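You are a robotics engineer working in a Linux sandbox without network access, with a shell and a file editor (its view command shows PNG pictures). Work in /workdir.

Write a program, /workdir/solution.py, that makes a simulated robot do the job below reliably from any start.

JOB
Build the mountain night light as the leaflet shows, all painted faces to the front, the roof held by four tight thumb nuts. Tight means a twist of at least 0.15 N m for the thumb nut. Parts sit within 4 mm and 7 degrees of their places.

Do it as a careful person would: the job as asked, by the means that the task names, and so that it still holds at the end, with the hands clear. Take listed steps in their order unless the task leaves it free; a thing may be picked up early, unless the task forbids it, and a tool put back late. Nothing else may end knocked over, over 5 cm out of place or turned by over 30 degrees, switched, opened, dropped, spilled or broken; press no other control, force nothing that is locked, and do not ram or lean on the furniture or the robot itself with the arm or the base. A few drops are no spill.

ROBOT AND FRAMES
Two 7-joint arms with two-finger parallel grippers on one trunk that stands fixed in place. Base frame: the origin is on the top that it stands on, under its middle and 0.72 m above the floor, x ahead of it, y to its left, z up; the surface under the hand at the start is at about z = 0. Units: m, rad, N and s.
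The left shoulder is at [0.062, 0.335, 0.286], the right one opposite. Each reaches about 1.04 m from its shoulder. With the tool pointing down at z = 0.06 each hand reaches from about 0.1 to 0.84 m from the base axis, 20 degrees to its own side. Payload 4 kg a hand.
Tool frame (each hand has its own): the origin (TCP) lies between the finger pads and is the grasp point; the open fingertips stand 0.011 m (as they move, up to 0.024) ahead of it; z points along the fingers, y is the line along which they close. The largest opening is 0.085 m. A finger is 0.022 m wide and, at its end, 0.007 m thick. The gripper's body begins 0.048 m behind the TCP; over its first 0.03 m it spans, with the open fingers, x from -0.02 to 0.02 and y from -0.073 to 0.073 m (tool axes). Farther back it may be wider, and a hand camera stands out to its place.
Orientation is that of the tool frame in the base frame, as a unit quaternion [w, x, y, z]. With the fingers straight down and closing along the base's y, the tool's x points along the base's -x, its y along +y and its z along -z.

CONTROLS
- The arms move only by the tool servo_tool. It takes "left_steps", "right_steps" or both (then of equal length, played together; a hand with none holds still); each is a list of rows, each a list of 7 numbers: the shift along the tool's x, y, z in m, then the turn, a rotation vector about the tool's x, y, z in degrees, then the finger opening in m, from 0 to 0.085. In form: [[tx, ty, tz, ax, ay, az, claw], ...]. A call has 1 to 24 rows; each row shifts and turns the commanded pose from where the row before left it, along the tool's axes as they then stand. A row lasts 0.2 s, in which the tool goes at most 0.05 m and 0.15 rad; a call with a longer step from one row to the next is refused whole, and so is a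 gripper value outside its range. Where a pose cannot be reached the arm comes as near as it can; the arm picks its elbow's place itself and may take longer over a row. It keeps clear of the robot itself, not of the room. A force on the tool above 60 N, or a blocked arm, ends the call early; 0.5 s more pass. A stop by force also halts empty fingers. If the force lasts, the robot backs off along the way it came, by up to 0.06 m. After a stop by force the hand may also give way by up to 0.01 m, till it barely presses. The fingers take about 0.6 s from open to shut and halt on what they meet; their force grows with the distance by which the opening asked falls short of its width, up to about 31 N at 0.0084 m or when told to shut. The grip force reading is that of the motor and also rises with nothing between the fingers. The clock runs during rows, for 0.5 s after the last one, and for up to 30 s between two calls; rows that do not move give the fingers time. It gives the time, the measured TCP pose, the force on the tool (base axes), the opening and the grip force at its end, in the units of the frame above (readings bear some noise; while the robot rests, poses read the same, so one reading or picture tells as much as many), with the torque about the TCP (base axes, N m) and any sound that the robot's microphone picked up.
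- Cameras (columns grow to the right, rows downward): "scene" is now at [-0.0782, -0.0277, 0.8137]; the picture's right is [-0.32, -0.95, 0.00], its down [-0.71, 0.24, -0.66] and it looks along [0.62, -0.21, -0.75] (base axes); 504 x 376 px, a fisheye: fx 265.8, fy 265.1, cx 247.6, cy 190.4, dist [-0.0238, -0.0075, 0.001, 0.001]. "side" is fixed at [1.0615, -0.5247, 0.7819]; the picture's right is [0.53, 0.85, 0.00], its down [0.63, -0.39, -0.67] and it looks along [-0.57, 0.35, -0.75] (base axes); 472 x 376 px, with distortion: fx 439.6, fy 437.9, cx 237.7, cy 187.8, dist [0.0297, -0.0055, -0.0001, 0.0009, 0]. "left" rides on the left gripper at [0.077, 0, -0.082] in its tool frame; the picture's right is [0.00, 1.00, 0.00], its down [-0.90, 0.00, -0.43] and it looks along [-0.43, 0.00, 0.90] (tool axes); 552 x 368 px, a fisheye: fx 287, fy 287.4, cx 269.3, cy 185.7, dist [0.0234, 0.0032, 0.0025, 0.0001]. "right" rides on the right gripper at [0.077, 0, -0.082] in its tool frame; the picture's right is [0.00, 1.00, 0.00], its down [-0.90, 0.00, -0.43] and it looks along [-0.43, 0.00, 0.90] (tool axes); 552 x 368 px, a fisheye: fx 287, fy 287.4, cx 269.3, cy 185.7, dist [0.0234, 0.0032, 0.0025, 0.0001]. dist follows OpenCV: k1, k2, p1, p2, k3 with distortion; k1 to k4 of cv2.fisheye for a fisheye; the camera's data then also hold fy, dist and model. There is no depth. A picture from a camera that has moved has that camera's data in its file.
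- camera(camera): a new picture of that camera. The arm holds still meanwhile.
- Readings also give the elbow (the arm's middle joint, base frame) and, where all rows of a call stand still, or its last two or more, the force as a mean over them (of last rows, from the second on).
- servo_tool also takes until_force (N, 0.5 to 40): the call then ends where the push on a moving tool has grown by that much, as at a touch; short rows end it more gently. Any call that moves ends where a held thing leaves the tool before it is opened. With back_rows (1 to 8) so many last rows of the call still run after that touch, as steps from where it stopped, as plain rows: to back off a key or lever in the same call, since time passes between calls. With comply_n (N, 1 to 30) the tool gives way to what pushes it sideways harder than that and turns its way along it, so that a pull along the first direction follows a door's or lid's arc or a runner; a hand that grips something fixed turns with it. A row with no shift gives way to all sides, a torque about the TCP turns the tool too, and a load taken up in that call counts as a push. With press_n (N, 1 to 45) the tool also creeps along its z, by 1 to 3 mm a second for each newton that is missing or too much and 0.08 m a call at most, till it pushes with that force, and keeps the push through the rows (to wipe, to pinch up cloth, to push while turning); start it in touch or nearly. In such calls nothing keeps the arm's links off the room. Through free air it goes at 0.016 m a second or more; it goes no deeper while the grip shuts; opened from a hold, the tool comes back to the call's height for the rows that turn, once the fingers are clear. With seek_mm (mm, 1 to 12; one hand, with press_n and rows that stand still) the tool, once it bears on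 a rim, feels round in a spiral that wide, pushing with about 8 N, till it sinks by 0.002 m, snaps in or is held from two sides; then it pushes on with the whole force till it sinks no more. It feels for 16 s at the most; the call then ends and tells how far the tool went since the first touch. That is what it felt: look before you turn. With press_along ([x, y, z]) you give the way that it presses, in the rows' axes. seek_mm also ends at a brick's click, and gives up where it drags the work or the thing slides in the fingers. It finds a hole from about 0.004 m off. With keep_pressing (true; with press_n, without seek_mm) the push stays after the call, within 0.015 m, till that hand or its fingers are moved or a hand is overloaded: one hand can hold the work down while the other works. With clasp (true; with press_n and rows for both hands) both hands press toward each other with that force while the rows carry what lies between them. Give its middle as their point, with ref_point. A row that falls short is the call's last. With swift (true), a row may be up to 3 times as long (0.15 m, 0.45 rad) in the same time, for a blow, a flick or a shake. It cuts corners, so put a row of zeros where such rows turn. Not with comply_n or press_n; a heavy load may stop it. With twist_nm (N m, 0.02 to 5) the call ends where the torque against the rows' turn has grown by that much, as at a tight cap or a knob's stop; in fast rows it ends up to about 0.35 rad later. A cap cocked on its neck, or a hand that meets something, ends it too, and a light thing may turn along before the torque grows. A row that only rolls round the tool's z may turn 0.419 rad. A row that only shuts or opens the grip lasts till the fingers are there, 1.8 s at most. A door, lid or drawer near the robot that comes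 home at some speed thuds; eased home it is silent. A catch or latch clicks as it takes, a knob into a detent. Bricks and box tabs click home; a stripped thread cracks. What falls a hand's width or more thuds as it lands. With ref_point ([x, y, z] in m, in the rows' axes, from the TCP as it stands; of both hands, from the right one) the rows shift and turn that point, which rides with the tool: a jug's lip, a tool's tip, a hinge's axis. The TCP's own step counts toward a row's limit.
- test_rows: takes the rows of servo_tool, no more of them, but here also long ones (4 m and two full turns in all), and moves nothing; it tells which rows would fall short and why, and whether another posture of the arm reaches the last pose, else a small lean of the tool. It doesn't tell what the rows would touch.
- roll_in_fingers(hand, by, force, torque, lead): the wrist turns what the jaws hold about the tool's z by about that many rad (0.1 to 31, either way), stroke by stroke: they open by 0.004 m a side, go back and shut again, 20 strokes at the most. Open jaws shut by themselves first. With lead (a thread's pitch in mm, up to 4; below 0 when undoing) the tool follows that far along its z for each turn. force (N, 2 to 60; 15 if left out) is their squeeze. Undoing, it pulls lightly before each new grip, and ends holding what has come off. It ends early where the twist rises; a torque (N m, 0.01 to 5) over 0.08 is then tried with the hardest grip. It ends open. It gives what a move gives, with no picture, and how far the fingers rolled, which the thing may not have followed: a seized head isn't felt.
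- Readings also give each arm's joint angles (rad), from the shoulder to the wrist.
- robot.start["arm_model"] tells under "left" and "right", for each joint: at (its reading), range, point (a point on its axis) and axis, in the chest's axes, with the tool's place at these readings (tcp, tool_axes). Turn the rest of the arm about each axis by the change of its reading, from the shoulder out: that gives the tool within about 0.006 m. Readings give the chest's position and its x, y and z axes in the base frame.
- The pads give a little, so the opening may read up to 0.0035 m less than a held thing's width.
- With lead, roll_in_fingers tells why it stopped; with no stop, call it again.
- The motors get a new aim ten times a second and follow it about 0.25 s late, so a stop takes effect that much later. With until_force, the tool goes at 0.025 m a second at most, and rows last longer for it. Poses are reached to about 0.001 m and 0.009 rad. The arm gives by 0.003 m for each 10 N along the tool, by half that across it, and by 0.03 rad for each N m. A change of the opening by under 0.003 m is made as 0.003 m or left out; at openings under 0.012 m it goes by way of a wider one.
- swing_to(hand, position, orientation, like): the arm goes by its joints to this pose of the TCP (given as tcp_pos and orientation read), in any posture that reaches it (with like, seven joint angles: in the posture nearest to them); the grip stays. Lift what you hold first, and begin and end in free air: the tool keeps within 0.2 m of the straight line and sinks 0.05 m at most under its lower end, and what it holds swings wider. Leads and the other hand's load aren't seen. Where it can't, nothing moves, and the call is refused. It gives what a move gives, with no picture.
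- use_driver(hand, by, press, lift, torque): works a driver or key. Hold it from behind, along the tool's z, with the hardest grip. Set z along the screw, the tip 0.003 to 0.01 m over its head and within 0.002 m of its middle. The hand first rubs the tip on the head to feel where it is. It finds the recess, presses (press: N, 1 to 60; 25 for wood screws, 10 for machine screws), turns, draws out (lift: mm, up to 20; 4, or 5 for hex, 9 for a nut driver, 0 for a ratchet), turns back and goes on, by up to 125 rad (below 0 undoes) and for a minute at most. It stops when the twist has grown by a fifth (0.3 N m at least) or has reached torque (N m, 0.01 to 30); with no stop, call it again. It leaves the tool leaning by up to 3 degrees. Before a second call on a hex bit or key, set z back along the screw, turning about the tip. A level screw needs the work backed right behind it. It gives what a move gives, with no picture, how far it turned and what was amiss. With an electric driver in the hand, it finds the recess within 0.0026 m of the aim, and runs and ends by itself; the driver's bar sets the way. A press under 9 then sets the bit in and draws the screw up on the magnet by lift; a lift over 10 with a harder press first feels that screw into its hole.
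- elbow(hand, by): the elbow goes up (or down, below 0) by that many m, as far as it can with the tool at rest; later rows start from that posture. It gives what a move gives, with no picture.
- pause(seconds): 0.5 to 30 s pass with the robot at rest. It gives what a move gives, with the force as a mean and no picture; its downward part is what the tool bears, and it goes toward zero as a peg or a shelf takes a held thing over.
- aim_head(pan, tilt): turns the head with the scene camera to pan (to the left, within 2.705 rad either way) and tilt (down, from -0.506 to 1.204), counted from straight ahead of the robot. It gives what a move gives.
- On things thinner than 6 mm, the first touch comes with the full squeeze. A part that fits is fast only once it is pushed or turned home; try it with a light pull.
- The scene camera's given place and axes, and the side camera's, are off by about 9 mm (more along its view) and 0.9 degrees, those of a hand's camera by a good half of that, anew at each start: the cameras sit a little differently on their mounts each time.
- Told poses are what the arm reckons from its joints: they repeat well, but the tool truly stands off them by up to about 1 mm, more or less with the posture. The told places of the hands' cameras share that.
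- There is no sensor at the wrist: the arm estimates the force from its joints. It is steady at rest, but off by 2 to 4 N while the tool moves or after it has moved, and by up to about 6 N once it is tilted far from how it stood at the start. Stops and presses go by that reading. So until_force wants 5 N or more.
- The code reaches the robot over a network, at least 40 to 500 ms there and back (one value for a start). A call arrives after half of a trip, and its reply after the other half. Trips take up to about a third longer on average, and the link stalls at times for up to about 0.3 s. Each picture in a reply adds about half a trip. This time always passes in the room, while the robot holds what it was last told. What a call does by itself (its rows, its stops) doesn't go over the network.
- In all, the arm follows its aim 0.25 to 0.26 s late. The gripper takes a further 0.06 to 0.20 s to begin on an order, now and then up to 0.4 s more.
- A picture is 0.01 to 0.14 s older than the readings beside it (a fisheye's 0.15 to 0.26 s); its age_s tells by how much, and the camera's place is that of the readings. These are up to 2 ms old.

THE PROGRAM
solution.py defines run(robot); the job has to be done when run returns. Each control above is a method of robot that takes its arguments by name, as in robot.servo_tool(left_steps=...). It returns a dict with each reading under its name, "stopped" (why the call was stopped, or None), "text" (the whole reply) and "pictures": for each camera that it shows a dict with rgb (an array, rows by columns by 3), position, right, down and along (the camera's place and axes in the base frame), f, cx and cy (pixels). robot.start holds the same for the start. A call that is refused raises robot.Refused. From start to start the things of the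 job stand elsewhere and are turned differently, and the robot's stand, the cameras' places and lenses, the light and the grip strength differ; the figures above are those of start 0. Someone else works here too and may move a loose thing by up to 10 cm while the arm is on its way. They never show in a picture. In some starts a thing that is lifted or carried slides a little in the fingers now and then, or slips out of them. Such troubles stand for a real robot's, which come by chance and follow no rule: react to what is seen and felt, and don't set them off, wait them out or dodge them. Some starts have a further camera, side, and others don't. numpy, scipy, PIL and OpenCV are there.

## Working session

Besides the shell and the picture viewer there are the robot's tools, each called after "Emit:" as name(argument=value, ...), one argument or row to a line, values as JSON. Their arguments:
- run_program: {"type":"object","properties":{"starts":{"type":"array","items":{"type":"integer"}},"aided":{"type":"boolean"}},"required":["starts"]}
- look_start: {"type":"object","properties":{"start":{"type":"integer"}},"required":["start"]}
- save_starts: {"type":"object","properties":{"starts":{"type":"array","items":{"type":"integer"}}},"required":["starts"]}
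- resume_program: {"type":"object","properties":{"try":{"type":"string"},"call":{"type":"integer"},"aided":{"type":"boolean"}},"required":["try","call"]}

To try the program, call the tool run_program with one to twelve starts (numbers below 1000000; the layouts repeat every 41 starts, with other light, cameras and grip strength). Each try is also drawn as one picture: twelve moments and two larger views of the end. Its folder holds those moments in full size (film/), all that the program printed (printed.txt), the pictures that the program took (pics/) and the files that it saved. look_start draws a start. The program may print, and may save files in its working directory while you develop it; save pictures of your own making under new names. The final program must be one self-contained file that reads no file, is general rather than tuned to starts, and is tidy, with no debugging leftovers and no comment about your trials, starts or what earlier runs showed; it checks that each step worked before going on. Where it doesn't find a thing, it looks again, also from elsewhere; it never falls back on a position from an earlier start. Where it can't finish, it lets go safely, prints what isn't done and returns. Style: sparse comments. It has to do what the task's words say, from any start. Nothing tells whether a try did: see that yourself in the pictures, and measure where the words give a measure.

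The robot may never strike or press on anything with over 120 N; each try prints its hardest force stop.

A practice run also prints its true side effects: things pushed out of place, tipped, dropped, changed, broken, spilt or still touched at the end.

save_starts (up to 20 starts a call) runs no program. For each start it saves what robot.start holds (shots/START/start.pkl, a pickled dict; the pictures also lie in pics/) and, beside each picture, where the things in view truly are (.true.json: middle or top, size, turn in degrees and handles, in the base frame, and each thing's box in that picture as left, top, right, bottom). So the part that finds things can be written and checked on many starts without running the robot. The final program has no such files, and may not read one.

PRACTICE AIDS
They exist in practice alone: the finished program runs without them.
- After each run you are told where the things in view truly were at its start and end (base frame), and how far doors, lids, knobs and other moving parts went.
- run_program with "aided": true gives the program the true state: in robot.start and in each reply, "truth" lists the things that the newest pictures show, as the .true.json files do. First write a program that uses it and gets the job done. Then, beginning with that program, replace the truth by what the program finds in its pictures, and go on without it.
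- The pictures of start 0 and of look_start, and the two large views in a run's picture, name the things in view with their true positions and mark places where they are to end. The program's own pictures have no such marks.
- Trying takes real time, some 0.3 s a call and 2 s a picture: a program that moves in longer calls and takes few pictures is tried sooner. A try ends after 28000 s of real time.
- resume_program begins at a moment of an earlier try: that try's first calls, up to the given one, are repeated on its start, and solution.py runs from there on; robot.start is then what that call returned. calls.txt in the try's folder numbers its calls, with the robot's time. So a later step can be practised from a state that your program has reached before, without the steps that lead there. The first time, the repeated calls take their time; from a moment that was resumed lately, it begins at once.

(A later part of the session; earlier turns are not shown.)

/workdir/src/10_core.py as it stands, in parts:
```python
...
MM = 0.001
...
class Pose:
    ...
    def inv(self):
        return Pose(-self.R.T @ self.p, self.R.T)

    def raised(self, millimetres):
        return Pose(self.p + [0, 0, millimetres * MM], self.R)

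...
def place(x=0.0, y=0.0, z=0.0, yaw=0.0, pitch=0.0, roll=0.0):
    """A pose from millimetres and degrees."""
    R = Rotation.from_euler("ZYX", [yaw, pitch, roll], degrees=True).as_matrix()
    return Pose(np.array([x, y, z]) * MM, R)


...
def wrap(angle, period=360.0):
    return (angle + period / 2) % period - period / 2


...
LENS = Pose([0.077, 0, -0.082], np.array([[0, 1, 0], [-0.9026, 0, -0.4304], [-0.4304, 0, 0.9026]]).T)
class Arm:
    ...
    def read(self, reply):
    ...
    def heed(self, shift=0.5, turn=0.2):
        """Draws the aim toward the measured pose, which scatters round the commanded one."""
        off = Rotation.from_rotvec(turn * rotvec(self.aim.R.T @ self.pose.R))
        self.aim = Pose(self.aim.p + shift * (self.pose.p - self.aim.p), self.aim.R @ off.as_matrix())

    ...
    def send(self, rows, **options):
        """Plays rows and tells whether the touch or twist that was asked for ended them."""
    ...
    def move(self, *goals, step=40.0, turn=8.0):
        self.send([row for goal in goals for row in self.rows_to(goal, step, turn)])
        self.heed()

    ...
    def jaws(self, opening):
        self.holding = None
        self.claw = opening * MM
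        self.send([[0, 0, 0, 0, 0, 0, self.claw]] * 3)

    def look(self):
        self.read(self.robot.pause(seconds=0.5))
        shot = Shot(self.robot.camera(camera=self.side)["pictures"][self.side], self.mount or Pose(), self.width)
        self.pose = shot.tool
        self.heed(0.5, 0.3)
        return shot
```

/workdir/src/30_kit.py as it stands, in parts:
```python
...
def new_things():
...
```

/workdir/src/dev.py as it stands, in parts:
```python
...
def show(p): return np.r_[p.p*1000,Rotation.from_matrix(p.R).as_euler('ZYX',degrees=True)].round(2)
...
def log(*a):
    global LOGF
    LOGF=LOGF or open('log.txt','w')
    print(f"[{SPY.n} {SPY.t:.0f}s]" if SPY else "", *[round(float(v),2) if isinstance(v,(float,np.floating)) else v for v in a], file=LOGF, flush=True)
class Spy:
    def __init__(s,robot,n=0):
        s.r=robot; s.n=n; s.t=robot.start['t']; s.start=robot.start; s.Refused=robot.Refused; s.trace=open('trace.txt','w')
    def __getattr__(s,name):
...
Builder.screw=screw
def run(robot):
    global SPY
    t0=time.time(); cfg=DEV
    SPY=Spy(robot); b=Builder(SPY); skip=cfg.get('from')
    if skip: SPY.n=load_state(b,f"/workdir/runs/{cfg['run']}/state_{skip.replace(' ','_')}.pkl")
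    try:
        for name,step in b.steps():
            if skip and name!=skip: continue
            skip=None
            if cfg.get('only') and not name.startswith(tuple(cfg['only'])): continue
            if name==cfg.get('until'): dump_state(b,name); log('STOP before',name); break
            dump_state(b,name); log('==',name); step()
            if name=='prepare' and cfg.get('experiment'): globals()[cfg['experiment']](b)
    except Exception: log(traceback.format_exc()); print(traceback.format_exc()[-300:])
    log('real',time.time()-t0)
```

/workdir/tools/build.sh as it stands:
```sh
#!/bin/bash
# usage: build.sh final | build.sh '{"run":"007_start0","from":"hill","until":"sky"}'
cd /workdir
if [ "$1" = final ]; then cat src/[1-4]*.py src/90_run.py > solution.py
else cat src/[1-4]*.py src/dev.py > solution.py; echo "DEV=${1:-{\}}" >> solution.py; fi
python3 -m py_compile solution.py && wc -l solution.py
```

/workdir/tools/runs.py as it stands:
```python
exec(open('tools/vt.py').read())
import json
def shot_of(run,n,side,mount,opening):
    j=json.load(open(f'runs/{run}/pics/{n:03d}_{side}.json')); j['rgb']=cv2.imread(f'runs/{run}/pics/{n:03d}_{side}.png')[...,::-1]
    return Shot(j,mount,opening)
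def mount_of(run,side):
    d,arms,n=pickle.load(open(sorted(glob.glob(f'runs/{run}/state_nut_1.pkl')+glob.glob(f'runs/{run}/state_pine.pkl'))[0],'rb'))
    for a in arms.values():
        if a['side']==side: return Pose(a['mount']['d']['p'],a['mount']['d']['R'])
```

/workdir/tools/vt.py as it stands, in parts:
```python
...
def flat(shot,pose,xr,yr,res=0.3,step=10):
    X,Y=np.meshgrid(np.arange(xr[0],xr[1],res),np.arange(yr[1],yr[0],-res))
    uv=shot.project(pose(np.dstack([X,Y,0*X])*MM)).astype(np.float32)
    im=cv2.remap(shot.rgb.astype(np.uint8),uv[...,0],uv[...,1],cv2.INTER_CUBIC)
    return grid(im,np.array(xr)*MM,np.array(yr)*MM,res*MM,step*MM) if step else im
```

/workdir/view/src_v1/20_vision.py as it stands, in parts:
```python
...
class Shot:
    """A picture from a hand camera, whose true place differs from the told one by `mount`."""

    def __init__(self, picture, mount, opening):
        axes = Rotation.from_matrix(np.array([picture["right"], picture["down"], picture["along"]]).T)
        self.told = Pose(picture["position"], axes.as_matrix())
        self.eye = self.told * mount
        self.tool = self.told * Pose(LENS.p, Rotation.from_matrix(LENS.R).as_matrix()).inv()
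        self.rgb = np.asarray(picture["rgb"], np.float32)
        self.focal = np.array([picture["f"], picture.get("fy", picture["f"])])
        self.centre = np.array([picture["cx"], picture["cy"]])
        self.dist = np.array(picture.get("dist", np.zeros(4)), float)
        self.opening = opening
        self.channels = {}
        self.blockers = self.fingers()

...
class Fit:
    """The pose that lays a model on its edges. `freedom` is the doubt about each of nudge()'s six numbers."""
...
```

View /workdir/view/a.png

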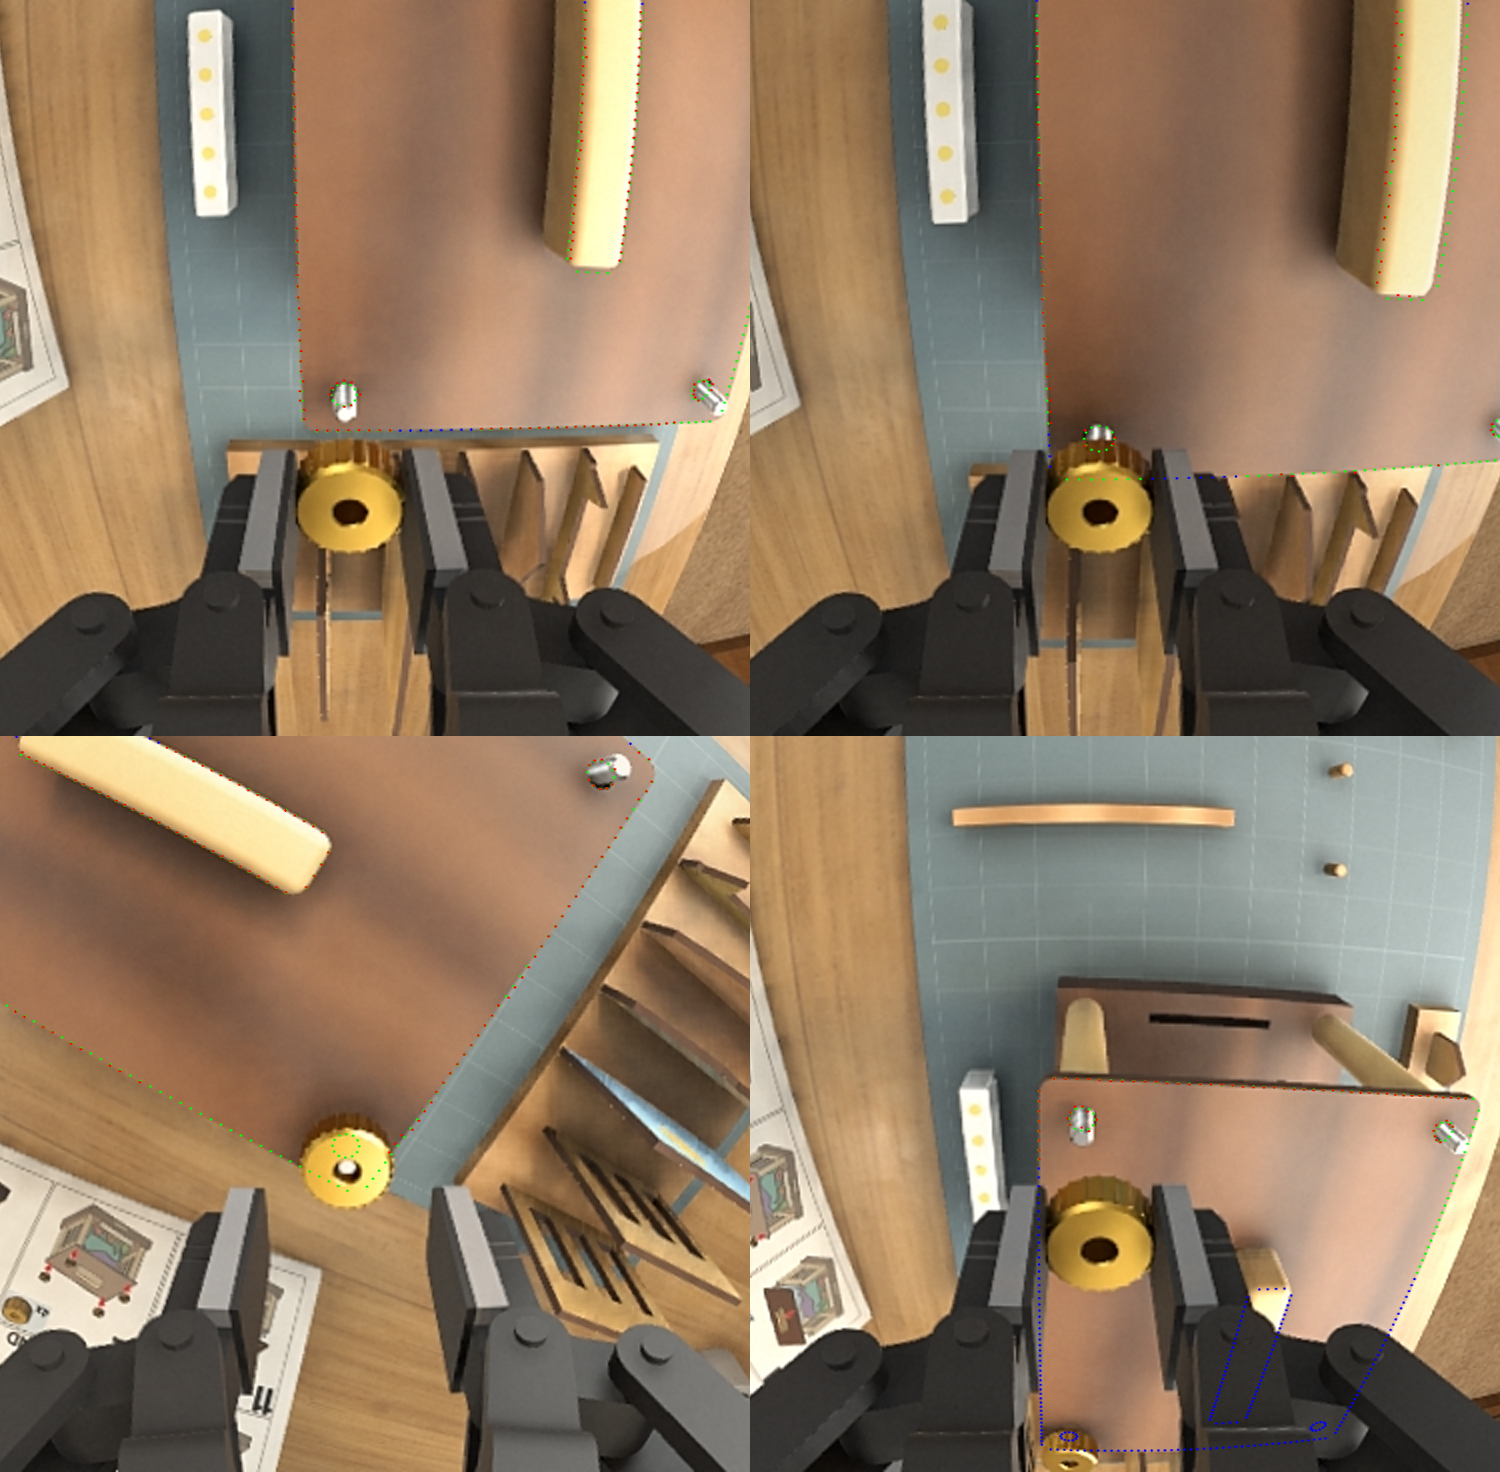

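```bash
cd /workdir
python3 - <<'E'
p='src/10_core.py'; s=open(p).read()
s=s.replace("""        shot = Shot(self.robot.camera(camera=self.side)["pictures"][self.side], self.mount or Pose(), self.width)
        self.pose = shot.tool
        self.heed(0.5, 0.3)
        return shot
""","""        self.heed(0.5, 0.3)
        picture = self.robot.camera(camera=self.side)["pictures"][self.side]
        return Shot(picture, self.mount or Pose(), self.pose, self.width)
""")
open(p,'w').write(s)
p='src/20_vision.py'; s=open(p).read()
s=s.replace("def __init__(self, picture, mount, opening):","def __init__(self, picture, mount, tool, opening):")
s=s.replace("        self.tool = self.told * Pose(LENS.p, Rotation.from_matrix(LENS.R).as_matrix()).inv()\n","        self.tool = tool\n")
open(p,'w').write(s)
p='tools/runs.py'; s=open(p).read()
s=s.replace("    return Shot(j,mount,opening)","""    told=Pose(j['position'],Rotation.from_matrix(np.array([j['right'],j['down'],j['along']]).T).as_matrix())
    return Shot(j,mount,told*Pose(LENS.p,Rotation.from_matrix(LENS.R).as_matrix()).inv(),opening)""")
open(p,'w').write(s)
p='src/dev.py'; s=open(p).read()
s=s.replace("def run(robot):","""def exp_torque(b):
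    arm=b.arm; arm.aim=arm.pose; arm.claw=0.034; total=[0]
    def roll(deg,per,**k):
        n=int(np.ceil(abs(deg)/per)); a0=arm.pose; arm.aim=arm.aim*place(yaw=deg); total[0]+=deg
        return arm.send([[0,0,0,0,0,deg/n,arm.claw]]*n,**k)
    def say(tag,look=False):
        if look: arm.look()
        log('  ',tag,total[0],'pos',arm.pose.p/MM,'yaw',arm.pose.yaw,'F',arm.force,'T',arm.reply.get(arm.side+'_torque'),'w',arm.width,'PIC' if look else '',arm.reply.get('stopped') or '',[l for l in arm.reply['text'].split('\\n') if 'heard' in l or 'sound' in l])
    say('open',True); arm.jaws(0); say('shut',True)
    for i in range(12): roll(-1.5,1.5); say('back',i%4==3)
    roll(-50,8); say('back',True)
    for i in range(24): roll(4,2); say('fwd',i in (9,13,15,17,19,21,23))
    roll(-100,8); say('back',True)
    st=roll(84+40,3.5,twist_nm=0.25); say(f'slow {st}',True)
    arm.heed(1,1)
    roll(-100,8); say('back',True)
    st=roll(140,8,twist_nm=0.2); say(f'mid {st}',True)
    arm.jaws(32); say('open',True)
def run(robot):""")
s=s.replace("""    try:
        for name,step""","""    try:
        if cfg.get('alone'): return globals()[cfg['alone']](b)
        for name,step""")
open(p,'w').write(s)
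E
tools/build.sh '{"run":"009_start10","from":"nut 2","alone":"exp_torque"}'
```

```text
999 solution.py
```

Emit:
resume_program(
  try="009_start10",
  call=267,
)

```text
start 10: the program ran to its end; ended at 514 s after 1 calls; force stops 0; side effects: none; picture: runs/010_start10/film.png
truly, at the start (base frame, m): night light base middle [0.527, -0.16, 0.079], turned 5.0 degrees; title plate middle [0.299, -0.301, 0.022], turned 5.0 degrees; tent figure middle [0.539, -0.286, 0.029], turned 5.0 degrees; pine figure middle [0.481, -0.291, 0.035], turned 5.0 degrees; cabin figure middle [0.599, -0.281, 0.03], turned 5.0 degrees; forest panel middle [0.296, -0.264, 0.037], turned 5.0 degrees; hill panel middle [0.292, -0.227, 0.042], turned 5.0 degrees; mountain panel middle [0.289, -0.19, 0.054], turned 5.0 degrees; sky panel middle [0.286, -0.153, 0.063], turned 5.0 degrees; side screen middle [0.282, -0.115, 0.063], turned 5.0 degrees; side screen middle [0.279, -0.076, 0.063], turned 5.0 degrees; light bar middle [0.517, -0.045, 0.021], turned 5.0 degrees; night light roof middle [0.741, -0.083, 0.034], turned 5.0 degrees; corner pillar middle [0.682, -0.203, 0.058], turned 5.0 degrees; corner pillar middle [0.73, -0.198, 0.058], turned 5.0 degrees; corner pillar middle [0.777, -0.194, 0.058], turned 5.0 degrees
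truly, at the end (base frame, m): night light base middle [0.527, -0.152, 0.079], turned 3.0 degrees; title plate middle [0.299, -0.301, 0.022], turned 5.0 degrees; tent figure middle [0.539, -0.286, 0.029], turned 5.0 degrees; pine figure middle [0.481, -0.291, 0.035], turned 5.0 degrees; cabin figure middle [0.599, -0.281, 0.03], turned 5.0 degrees; forest panel middle [0.296, -0.264, 0.037], turned 5.0 degrees; hill panel middle [0.293, -0.227, 0.042], turned 5.0 degrees; mountain panel middle [0.289, -0.19, 0.054], turned 5.0 degrees; sky panel middle [0.286, -0.154, 0.063], turned 5.0 degrees; side screen middle [0.282, -0.115, 0.063], turned 5.0 degrees; side screen middle [0.279, -0.076, 0.063], turned 5.0 degrees; light bar middle [0.517, -0.045, 0.021], turned 5.0 degrees; night light roof middle [0.527, -0.152, 0.148], turned 2.0 degrees; corner pillar middle [0.446, -0.097, 0.084], turned 5.0 degrees; corner pillar middle [0.602, -0.091, 0.084], turned 5.0 degrees; corner pillar middle [0.452, -0.213, 0.084], turned 3.0 degrees
name,o,*[r.get(side+'_'+q) for q in ('tcp_pos','wrist_force','torque','gripper_width','grasp_force','joint angles')],r.get('stopped'),notes if name!='camera' else '',file=s.trace,flush=True)
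                                 ~~~~^~~~
TypeError: unsupported operand type(s) for +: 'function' and 'str'
```

```bash
cd /workdir; sed -i "s/s.r=robot; s.n=n;/s.r=robot; s.side='right'; s.n=n;/" src/dev.py; sed -i "s/        if cfg.get('alone')/        SPY.side=b.arm.side\n        if cfg.get('alone')/" src/dev.py; tools/build.sh '{"run":"009_start10","from":"nut 2","alone":"exp_torque"}'
```

```text
1000 solution.py
```

Emit:
resume_program(
  try="009_start10",
  call=267,
)

```text
start 10: the program ran to its end; ended at 599 s after 79 calls; force stops 0; side effects: none; picture: runs/011_start10/film.png
truly, at the start (base frame, m): night light base middle [0.527, -0.16, 0.079], turned 5.0 degrees; title plate middle [0.299, -0.301, 0.022], turned 5.0 degrees; tent figure middle [0.539, -0.286, 0.029], turned 5.0 degrees; pine figure middle [0.481, -0.291, 0.035], turned 5.0 degrees; cabin figure middle [0.599, -0.281, 0.03], turned 5.0 degrees; forest panel middle [0.296, -0.264, 0.037], turned 5.0 degrees; hill panel middle [0.292, -0.227, 0.042], turned 5.0 degrees; mountain panel middle [0.289, -0.19, 0.054], turned 5.0 degrees; sky panel middle [0.286, -0.153, 0.063], turned 5.0 degrees; side screen middle [0.282, -0.115, 0.063], turned 5.0 degrees; side screen middle [0.279, -0.076, 0.063], turned 5.0 degrees; light bar middle [0.517, -0.045, 0.021], turned 5.0 degrees; night light roof middle [0.741, -0.083, 0.034], turned 5.0 degrees; corner pillar middle [0.682, -0.203, 0.058], turned 5.0 degrees; corner pillar middle [0.73, -0.198, 0.058], turned 5.0 degrees; corner pillar middle [0.777, -0.194, 0.058], turned 5.0 degrees
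truly, at the end (base frame, m): night light base middle [0.527, -0.152, 0.079], turned 3.0 degrees; title plate middle [0.299, -0.301, 0.022], turned 5.0 degrees; tent figure middle [0.539, -0.286, 0.029], turned 5.0 degrees; pine figure middle [0.481, -0.291, 0.035], turned 5.0 degrees; cabin figure middle [0.599, -0.281, 0.03], turned 5.0 degrees; forest panel middle [0.296, -0.264, 0.037], turned 5.0 degrees; hill panel middle [0.293, -0.227, 0.042], turned 5.0 degrees; mountain panel middle [0.289, -0.19, 0.054], turned 5.0 degrees; sky panel middle [0.286, -0.154, 0.063], turned 5.0 degrees; side screen middle [0.282, -0.115, 0.063], turned 5.0 degrees; side screen middle [0.279, -0.076, 0.063], turned 5.0 degrees; light bar middle [0.517, -0.045, 0.021], turned 5.0 degrees; night light roof middle [0.527, -0.152, 0.148], turned 2.0 degrees; corner pillar middle [0.446, -0.097, 0.084], turned 5.0 degrees; corner pillar middle [0.602, -0.091, 0.084], turned 5.0 degrees; corner pillar middle [0.452, -0.213, 0.084], turned 3.0 degrees
```

```bash
cd /workdir; cut -c1-250 runs/011_start10/log.txt
```

```text
[273 514s]    open 0 pos [446.8 -98.5 168.7] yaw -55.79 F [ 0.3 -0.1 -1. ] T [0.05, 0.0, -0.04] w 34.3 PIC  []
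[276 517s]    shut 0 pos [446.8 -98.5 168.7] yaw -55.79 F [ 0.5  0.  -0.9] T [0.02, 0.08, -0.06] w 22.7 PIC  []
[277 518s]    back -1.5 pos [446.8 -98.5 168.7] yaw -54.61 F [-1.2 -1.9 -0.2] T [0.39, -0.23, -0.17] w 22.7   []
[278 519s]    back -3.0 pos [446.8 -98.4 168.7] yaw -53.23 F [-2.2 -0.9  0.7] T [0.22, -0.31, -0.23] w 22.7   []
[279 520s]    back -4.5 pos [446.8 -98.4 168.7] yaw -51.59 F [-0.5 -0.2  0.6] T [0.15, 0.0, -0.2] w 22.7   []
[282 522s]    back -6.0 pos [446.8 -98.5 168.7] yaw -50.05 F [-1.4 -2.7  0.4] T [0.59, -0.28, -0.07] w 22.7 PIC  []
[283 523s]    back -7.5 pos [446.8 -98.5 168.7] yaw -48.67 F [-1.9 -0.1  0.7] T [0.17, -0.24, -0.16] w 22.7   []
[284 524s]    back -9.0 pos [446.8 -98.5 168.7] yaw -46.92 F [-0.7 -1.8  0.5] T [0.3, -0.04, -0.18] w 22.7   []
[285 525s]    back -10.5 pos [446.8 -98.5 168.7] yaw -45.54 F [-2.3 -0.9 -0.4] T [0.3, -0.37, -0.22] w 22.7   []
[288 527s]    back -12.0 pos [446.8 -98.5 168.7] yaw -44.05 F [-0.9 -1.1  2. ] T [0.21, -0.05, -0.14] w 22.7 PIC  []
[289 529s]    back -13.5 pos [446.9 -98.5 168.7] yaw -42.45 F [-1.  -0.9  1. ] T [0.23, -0.16, -0.21] w 22.7   []
[290 530s]    back -15.0 pos [446.9 -98.5 168.7] yaw -40.96 F [-1.8 -0.2  1.5] T [0.16, -0.35, -0.17] w 22.7   []
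[291 530s]    back -16.5 pos [446.9 -98.5 168.7] yaw -39.51 F [-1.3 -0.3  1.7] T [0.29, -0.35, -0.09] w 22.7   []
[294 533s]    back -18.0 pos [446.9 -98.5 168.7] yaw -37.81 F [-2.2 -0.3 -0.5] T [0.22, -0.24, -0.06] w 22.7 PIC  []
[297 536s]    back -68.0 pos [447.  -98.1 168.7] yaw 12.29 F [-1.2 -0.1 -0.9] T [0.12, -0.21, 0.01] w 22.7 PIC  []
[298 538s]    fwd -64.0 pos [447.  -98.2 168.7] yaw 8.26 F [-2.  -1.   0.4] T [0.26, -0.28, -0.07] w 22.7   []
[299 539s]    fwd -60.0 pos [447.  -98.2 168.7] yaw 4.24 F [-2.6 -1.2  1.3] T [0.33, -0.32, -0.08] w 22.7   []
[300 540s]    fwd -56.0 pos [447.  -98.2 168.7] yaw 0.34 F [-0.3 -0.7 -0.4] T [0.16, -0.04, 0.0] w 22.7   []
[301 541s]    fwd -52.0 pos [447.  -98.2 168.7] yaw -3.55 F [-1.1 -0.8  0.5] T [0.22, -0.1, -0.05] w 22.7   []
[302 542s]    fwd -48.0 pos [447.1 -98.3 168.7] yaw -7.68 F [-1.5  0.8  0.9] T [-0.1, -0.24, -0.07] w 22.7   []
[303 544s]    fwd -44.0 pos [447.1 -98.3 168.7] yaw -11.71 F [-1.8 -2.5  0.5] T [0.36, -0.32, -0.06] w 22.7   []
[304 545s]    fwd -40.0 pos [447.1 -98.3 168.7] yaw -15.63 F [-1.5 -2.1  0.4] T [0.37, -0.2, -0.1] w 22.7   []
[305 546s]    fwd -36.0 pos [447.1 -98.4 168.7] yaw -19.7 F [-2.3 -1.5  0.1] T [0.31, -0.28, 0.02] w 22.7   []
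[306 547s]    fwd -32.0 pos [447.1 -98.4 168.7] yaw -23.54 F [-0.4 -1.4  1.4] T [0.2, -0.09, 0.02] w 22.7   []
[309 549s]    fwd -28.0 pos [447.  -98.4 168.7] yaw -27.77 F [-0.9 -1.3  0.6] T [0.24, -0.17, 0.01] w 22.7 PIC  []
[310 551s]    fwd -24.0 pos [447.  -98.5 168.7] yaw -31.58 F [-0.3 -1.3 -0.3] T [0.16, 0.0, 0.09] w 22.7   []
[311 552s]    fwd -20.0 pos [447.  -98.5 168.7] yaw -35.64 F [-0.9  0.   0.3] T [0.16, -0.17, 0.1] w 22.7   []
[312 553s]    fwd -16.0 pos [447.  -98.5 168.7] yaw -39.62 F [-0.9 -0.5  3. ] T [0.08, -0.16, 0.09] w 22.7   []
[315 556s]    fwd -12.0 pos [447.  -98.4 168.7] yaw -43.69 F [-1.   0.5  0.6] T [0.0, -0.31, 0.05] w 22.7 PIC  []
[316 557s]    fwd -8.0 pos [446.9 -98.4 168.7] yaw -47.54 F [-0.4 -1.9  0.8] T [0.29, 0.01, 0.12] w 22.7   []
[319 559s]    fwd -4.0 pos [446.9 -98.4 168.7] yaw -51.54 F [-0.5  0.8  0.1] T [0.02, -0.27, 0.14] w 22.7 PIC  []
[320 561s]    fwd 0.0 pos [446.9 -98.5 168.7] yaw -55.18 F [-1.8 -2.   1.8] T [0.38, -0.18, 0.16] w 22.7   []
[323 563s]    fwd 4.0 pos [446.9 -98.6 168.7] yaw -59.74 F [-2.6 -0.6  1.7] T [0.14, -0.24, 0.1] w 22.7 PIC  []
[324 565s]    fwd 8.0 pos [446.9 -98.4 168.7] yaw -63.5 F [-0.2 -1.  -0.3] T [0.17, -0.06, 0.18] w 22.7   []
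[327 567s]    fwd 12.0 pos [446.8 -98.4 168.6] yaw -67.57 F [-1.8 -1.   1.3] T [0.26, -0.29, 0.12] w 22.7 PIC  []
[328 568s]    fwd 16.0 pos [446.8 -98.6 168.6] yaw -71.45 F [ 0.1 -0.7  0.4] T [0.22, -0.05, 0.02] w 22.7   []
[331 571s]    fwd 20.0 pos [446.7 -98.3 168.7] yaw -75.71 F [-1.8 -0.8  0.6] T [0.35, -0.26, 0.01] w 22.4 PIC  []
[332 572s]    fwd 24.0 pos [446.7 -98.5 168.7] yaw -79.13 F [-0.9 -2.7  1.7] T [0.46, -0.3, 0.17] w 22.7   []
[335 575s]    fwd 28.0 pos [446.6 -98.2 168.6] yaw -83.51 F [-3.  -0.2  1.6] T [0.06, -0.45, 0.19] w 22.7 PIC  []
[338 580s]    back -72.0 pos [446.9 -98.1 168.7] yaw 16.1 F [-0.8 -2.1  0.9] T [0.45, -0.17, -0.03] w 22.7 PIC  []
[341 588s]    slow True 52.0 pos [446.9 -98.4 168.6] yaw -61.18 F [ 0.  -1.   1.2] T [0.26, -0.05, 0.07] w 22.7 PIC  []
[344 592s]    back -48.0 pos [447.1 -98.1 168.7] yaw 38.79 F [-1.6 -1.4  0. ] T [0.31, -0.14, -0.07] w 22.7 PIC  []
[347 596s]    mid True 92.0 pos [447.2 -98.3 168.6] yaw 14.95 F [-1.1 -0.9 -1.2] T [0.21, -0.09, 0.07] w 22.7 PIC  []
[350 599s]    open 92.0 pos [447.3 -98.3 168.6] yaw 14.95 F [-1.1 -0.7 -1.2] T [0.18, -0.1, 0.1] w 31.6 PIC  []
```

```bash
cd /workdir; ls runs/011_start10/pics | grep png | tail -22 | tr '\n' ' '; cat > /tmp/a.py <<'E'
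exec(open('tools/runs.py').read())
run='011_start10'; mount=mount_of('009_start10','right')
roof=new_things()['roof']; model=[roof.model[0],roof.model[-1]]
nums=sorted(int(f.split('/')[-1][:3]) for f in glob.glob(f'runs/{run}/pics/*_right.png'))[-20:]
g=place(526.4,-152.3,138.6,2.5); ims=[]
for n in nums:
    s=shot_of(run,n,'right',mount,22.7)
    f=Fit([s],model,g,(3,3,0,0,0,3),reaches=(6,4,2))
    print(n,round(s.tool.yaw,1),show(f.pose),f.good,f.expected,f.spread)
    c=g*place(-78,58,14); 
    fn=Fit([s],new_things()['nut'].model[:1],c,(2,2,0,0,0,0),reaches=(6,3,2)) 
    im=flat(s,fn.pose,(-14,14),(-14,14),0.1,0).copy(); cv2.putText(im,f'{n} {s.tool.yaw:.0f}',(5,20),0,0.7,(0,255,255),2); ims.append(im)
cv2.imwrite('view/a.png',np.vstack([np.hstack(ims[i:i+5]) for i in (0,5,10,15)])[...,::-1])
E
python3 /tmp/a.py
```

```text
314_right.png 316_right.png 319_right.png 325_right.png 331_right.png 337_right.png 340_right.png 353_right.png 359_right.png 363_right.png 367_right.png 371_right.png 376_right.png 380_right.png 383_right.png 386_right.png 389_right.png 392_right.png 396_right.png 314 -55.8 [ 526.22 -152.08  138.6     2.39    0.      0.  ] [33 44] [81 45] [0.05 0.02 0.   0.   0.   0.05]
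316 -55.8 [ 526.23 -152.08  138.6     2.4     0.      0.  ] [33 44] [81 45] [0.05 0.02 0.   0.   0.   0.05]
319 -55.8 [ 526.25 -152.14  138.6     2.39    0.      0.  ] [34 44] [81 45] [0.05 0.02 0.   0.   0.   0.05]
325 -50.0 [ 526.41 -152.18  138.6     2.41    0.      0.  ] [38 33] [86 33] [0.05 0.03 0.   0.   0.   0.05]
331 -44.0 [ 526.42 -151.85  138.6     2.58    0.      0.  ] [35 26] [92 30] [0.07 0.03 0.   0.   0.   0.06]
337 -37.7 [ 526.4  -151.63  138.6     2.13    0.      0.  ] [25 23] [95 28] [0.09 0.03 0.   0.   0.   0.06]
340 12.3 [ 527.11 -152.06  138.6     3.2     0.      0.  ] [30 50] [79 69] [0.08 0.03 0.   0.   0.   0.07]
353 -27.8 [ 526.   -152.58  138.6     2.53    0.      0.  ] [45 22] [93 30] [0.09 0.03 0.   0.   0.   0.05]
359 -43.6 [ 526.3  -152.17  138.6     2.59    0.      0.  ] [34 25] [92 29] [0.07 0.04 0.   0.   0.   0.07]
363 -51.5 [ 526.27 -152.48  138.6     2.42    0.      0.  ] [38 35] [86 36] [0.06 0.03 0.   0.   0.   0.05]
367 -59.7 [ 526.11 -152.51  138.6     2.39    0.      0.  ] [33 46] [80 52] [0.07 0.02 0.   0.   0.   0.05]
371 -67.4 [ 526.28 -152.59  138.6     2.4     0.      0.  ] [27 62] [76 72] [0.05 0.02 0.   0.   0.   0.05]
376 -75.7 [ 526.37 -153.18  138.6     2.37    0.      0.  ] [26 61] [76 72] [0.05 0.02 0.   0.   0.   0.05]
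380 -83.5 [ 526.2  -153.27  138.6     2.37    0.      0.  ] [25 60] [75 67] [0.05 0.02 0.   0.   0.   0.06]
383 16.2 [ 527.04 -152.71  138.6     3.18    0.      0.  ] [46 37] [76 72] [0.17 0.03 0.   0.   0.   0.05]
386 -61.2 [ 526.09 -152.43  138.6     2.44    0.      0.  ] [33 48] [79 55] [0.07 0.02 0.   0.   0.   0.05]
389 38.8 [ 526.58 -152.71  138.6     2.78    0.      0.  ] [33 56] [71 71] [0.1  0.04 0.   0.   0.   0.07]
392 15.1 [ 525.67 -152.41  138.6     3.24    0.      0.  ] [45 27] [77 72] [0.25 0.04 0.   0.   0.   0.06]
396 15.1 [ 525.73 -152.54  138.6     3.15    0.      0.  ] [49 29] [77 72] [0.25 0.04 0.   0.   0.   0.05]Traceback (most recent call last):
  File "/tmp/a.py", line 13, in <module>
    cv2.imwrite('view/a.png',np.vstack([np.hstack(ims[i:i+5]) for i in (0,5,10,15)])[...,::-1])
                             ~~~~~~~~~^^^^^^^^^^^^^^^^^^^^^^^^^^^^^^^^^^^^^^^^^^^^^^
    return _nx.concatenate(arrs, 0, dtype=dtype, casting=casting)
           ~~~~~~~~~~~~~~~^^^^^^^^^^^^^^^^^^^^^^^^^^^^^^^^^^^^^^^
ValueError: all the input array dimensions except for the concatenation axis must match exactly, but along dimension 1, the array at index 0 has size 1400 and the array at index 3 has size 1120
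```

View /workdir/view/a.png

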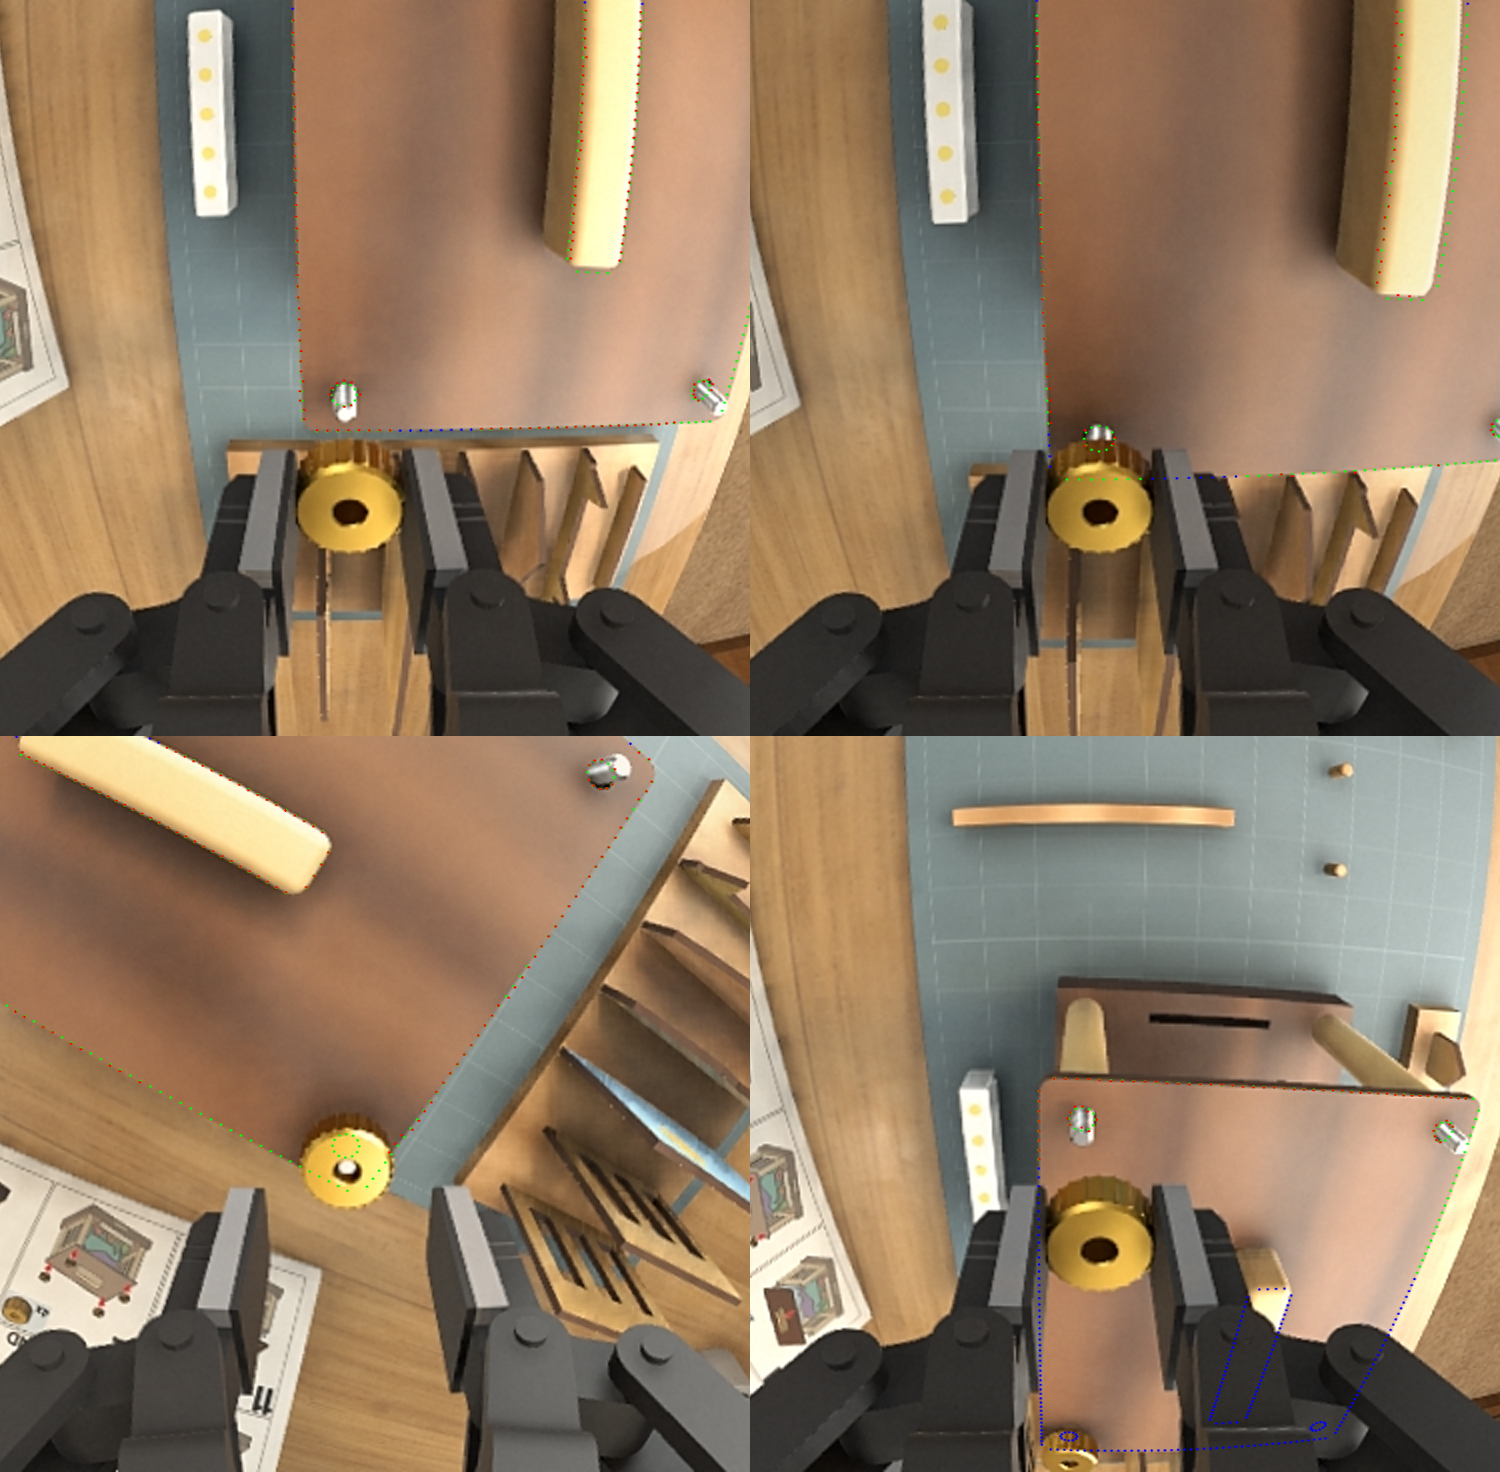

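```bash
cd /workdir; sed -i 's/^cv2.imwrite/ims.append(ims[0]*0)\ncv2.imwrite/; s/^    print(n,round.*$//' /tmp/a.py; python3 /tmp/a.py
```

```text
(no output)
```

View /workdir/view/a.png

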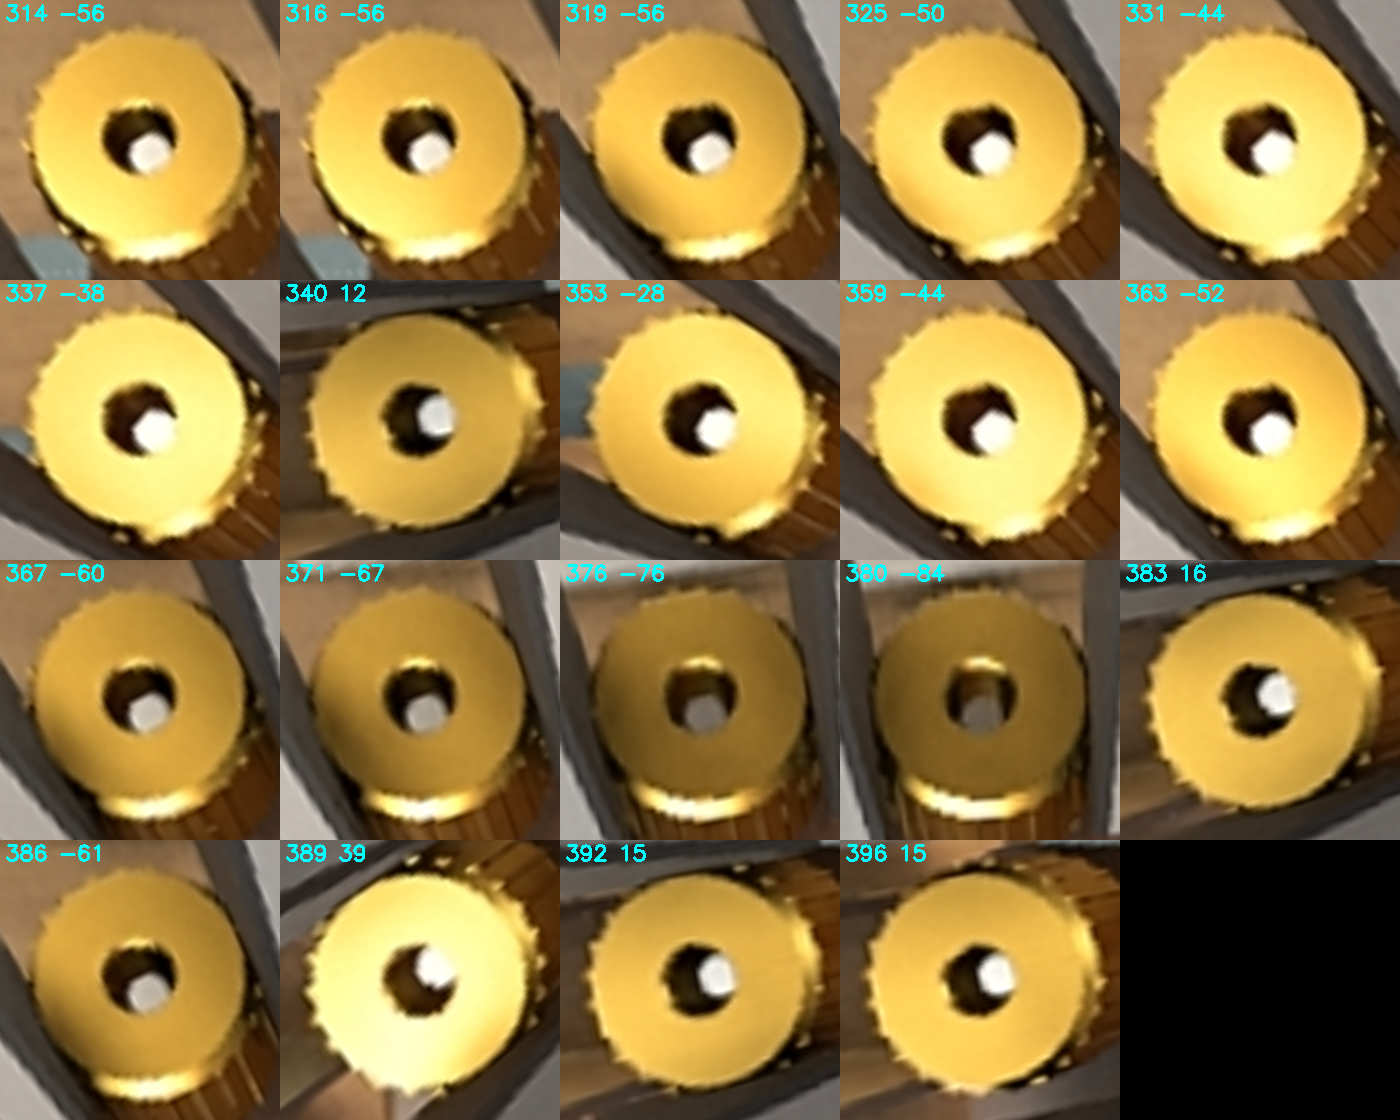

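```bash
cd /workdir; python3 - <<'E'
p='src/dev.py'; s=open(p).read()
a=s.index("    say('open',True); arm.jaws(0)"); b=s.index("def run(robot):")
s=s[:a]+"""    def series(tag,n,deg,per=2):
        T=[];W=[];L=[]
        for i in range(n):
            roll(deg,per); T.append(arm.reply[arm.side+'_torque'][2]); W.append(arm.width); L.append(wrap(arm.pose.yaw-arm.aim.yaw))
        log(tag,'mean',np.mean(T),'sd',np.std(T),'lag',np.mean(L),'\\n   T',np.array(T),'\\n   L',np.array(L),'\\n   W',np.array(W))
    roll(-70,20); series('open a',12,4); roll(-48,20); series('open b',12,4); roll(-48,20)
    say('open',True); arm.jaws(0); series('shut high',18,4); say('end',True)
    arm.jaws(32); roll(-72,20); arm.move(arm.aim.raised(-4),step=2); arm.jaws(0); series('shut low',18,4); say('end',True)
    arm.jaws(32); roll(-150,20); arm.jaws(0); say('before fast',True); roll(150,23); say('fast'); say('after fast',True)
    series('undo',24,-3); say('undone',True)
    series('redo',28,3); say('redone',True)
    arm.jaws(32)
"""+s[b:]
open(p,'w').write(s)
E
tools/build.sh '{"run":"009_start10","from":"nut 2","alone":"exp_torque"}'
```

```text
1002 solution.py
```

Emit:
resume_program(
  try="009_start10",
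  call=267,
)

```text
start 10: the program ran to its end; ended at 676 s after 139 calls; force stops 0; side effects: none; picture: runs/012_start10/film.png
truly, at the start (base frame, m): night light base middle [0.527, -0.16, 0.079], turned 5.0 degrees; title plate middle [0.299, -0.301, 0.022], turned 5.0 degrees; tent figure middle [0.539, -0.286, 0.029], turned 5.0 degrees; pine figure middle [0.481, -0.291, 0.035], turned 5.0 degrees; cabin figure middle [0.599, -0.281, 0.03], turned 5.0 degrees; forest panel middle [0.296, -0.264, 0.037], turned 5.0 degrees; hill panel middle [0.292, -0.227, 0.042], turned 5.0 degrees; mountain panel middle [0.289, -0.19, 0.054], turned 5.0 degrees; sky panel middle [0.286, -0.153, 0.063], turned 5.0 degrees; side screen middle [0.282, -0.115, 0.063], turned 5.0 degrees; side screen middle [0.279, -0.076, 0.063], turned 5.0 degrees; light bar middle [0.517, -0.045, 0.021], turned 5.0 degrees; night light roof middle [0.741, -0.083, 0.034], turned 5.0 degrees; corner pillar middle [0.682, -0.203, 0.058], turned 5.0 degrees; corner pillar middle [0.73, -0.198, 0.058], turned 5.0 degrees; corner pillar middle [0.777, -0.194, 0.058], turned 5.0 degrees
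truly, at the end (base frame, m): night light base middle [0.526, -0.152, 0.079], turned 1.0 degrees; title plate middle [0.299, -0.301, 0.022], turned 5.0 degrees; tent figure middle [0.539, -0.286, 0.029], turned 5.0 degrees; pine figure middle [0.481, -0.291, 0.035], turned 5.0 degrees; cabin figure middle [0.599, -0.281, 0.03], turned 5.0 degrees; forest panel middle [0.296, -0.264, 0.037], turned 5.0 degrees; hill panel middle [0.293, -0.227, 0.042], turned 5.0 degrees; mountain panel middle [0.289, -0.19, 0.054], turned 5.0 degrees; sky panel middle [0.286, -0.154, 0.063], turned 5.0 degrees; side screen middle [0.282, -0.115, 0.063], turned 5.0 degrees; side screen middle [0.279, -0.076, 0.063], turned 5.0 degrees; light bar middle [0.517, -0.045, 0.021], turned 5.0 degrees; night light roof middle [0.526, -0.152, 0.148], turned 1.0 degrees; corner pillar middle [0.447, -0.096, 0.084], turned 3.0 degrees; corner pillar middle [0.603, -0.093, 0.084], turned 3.0 degrees; corner pillar middle [0.45, -0.212, 0.084], turned 2.0 degrees
```

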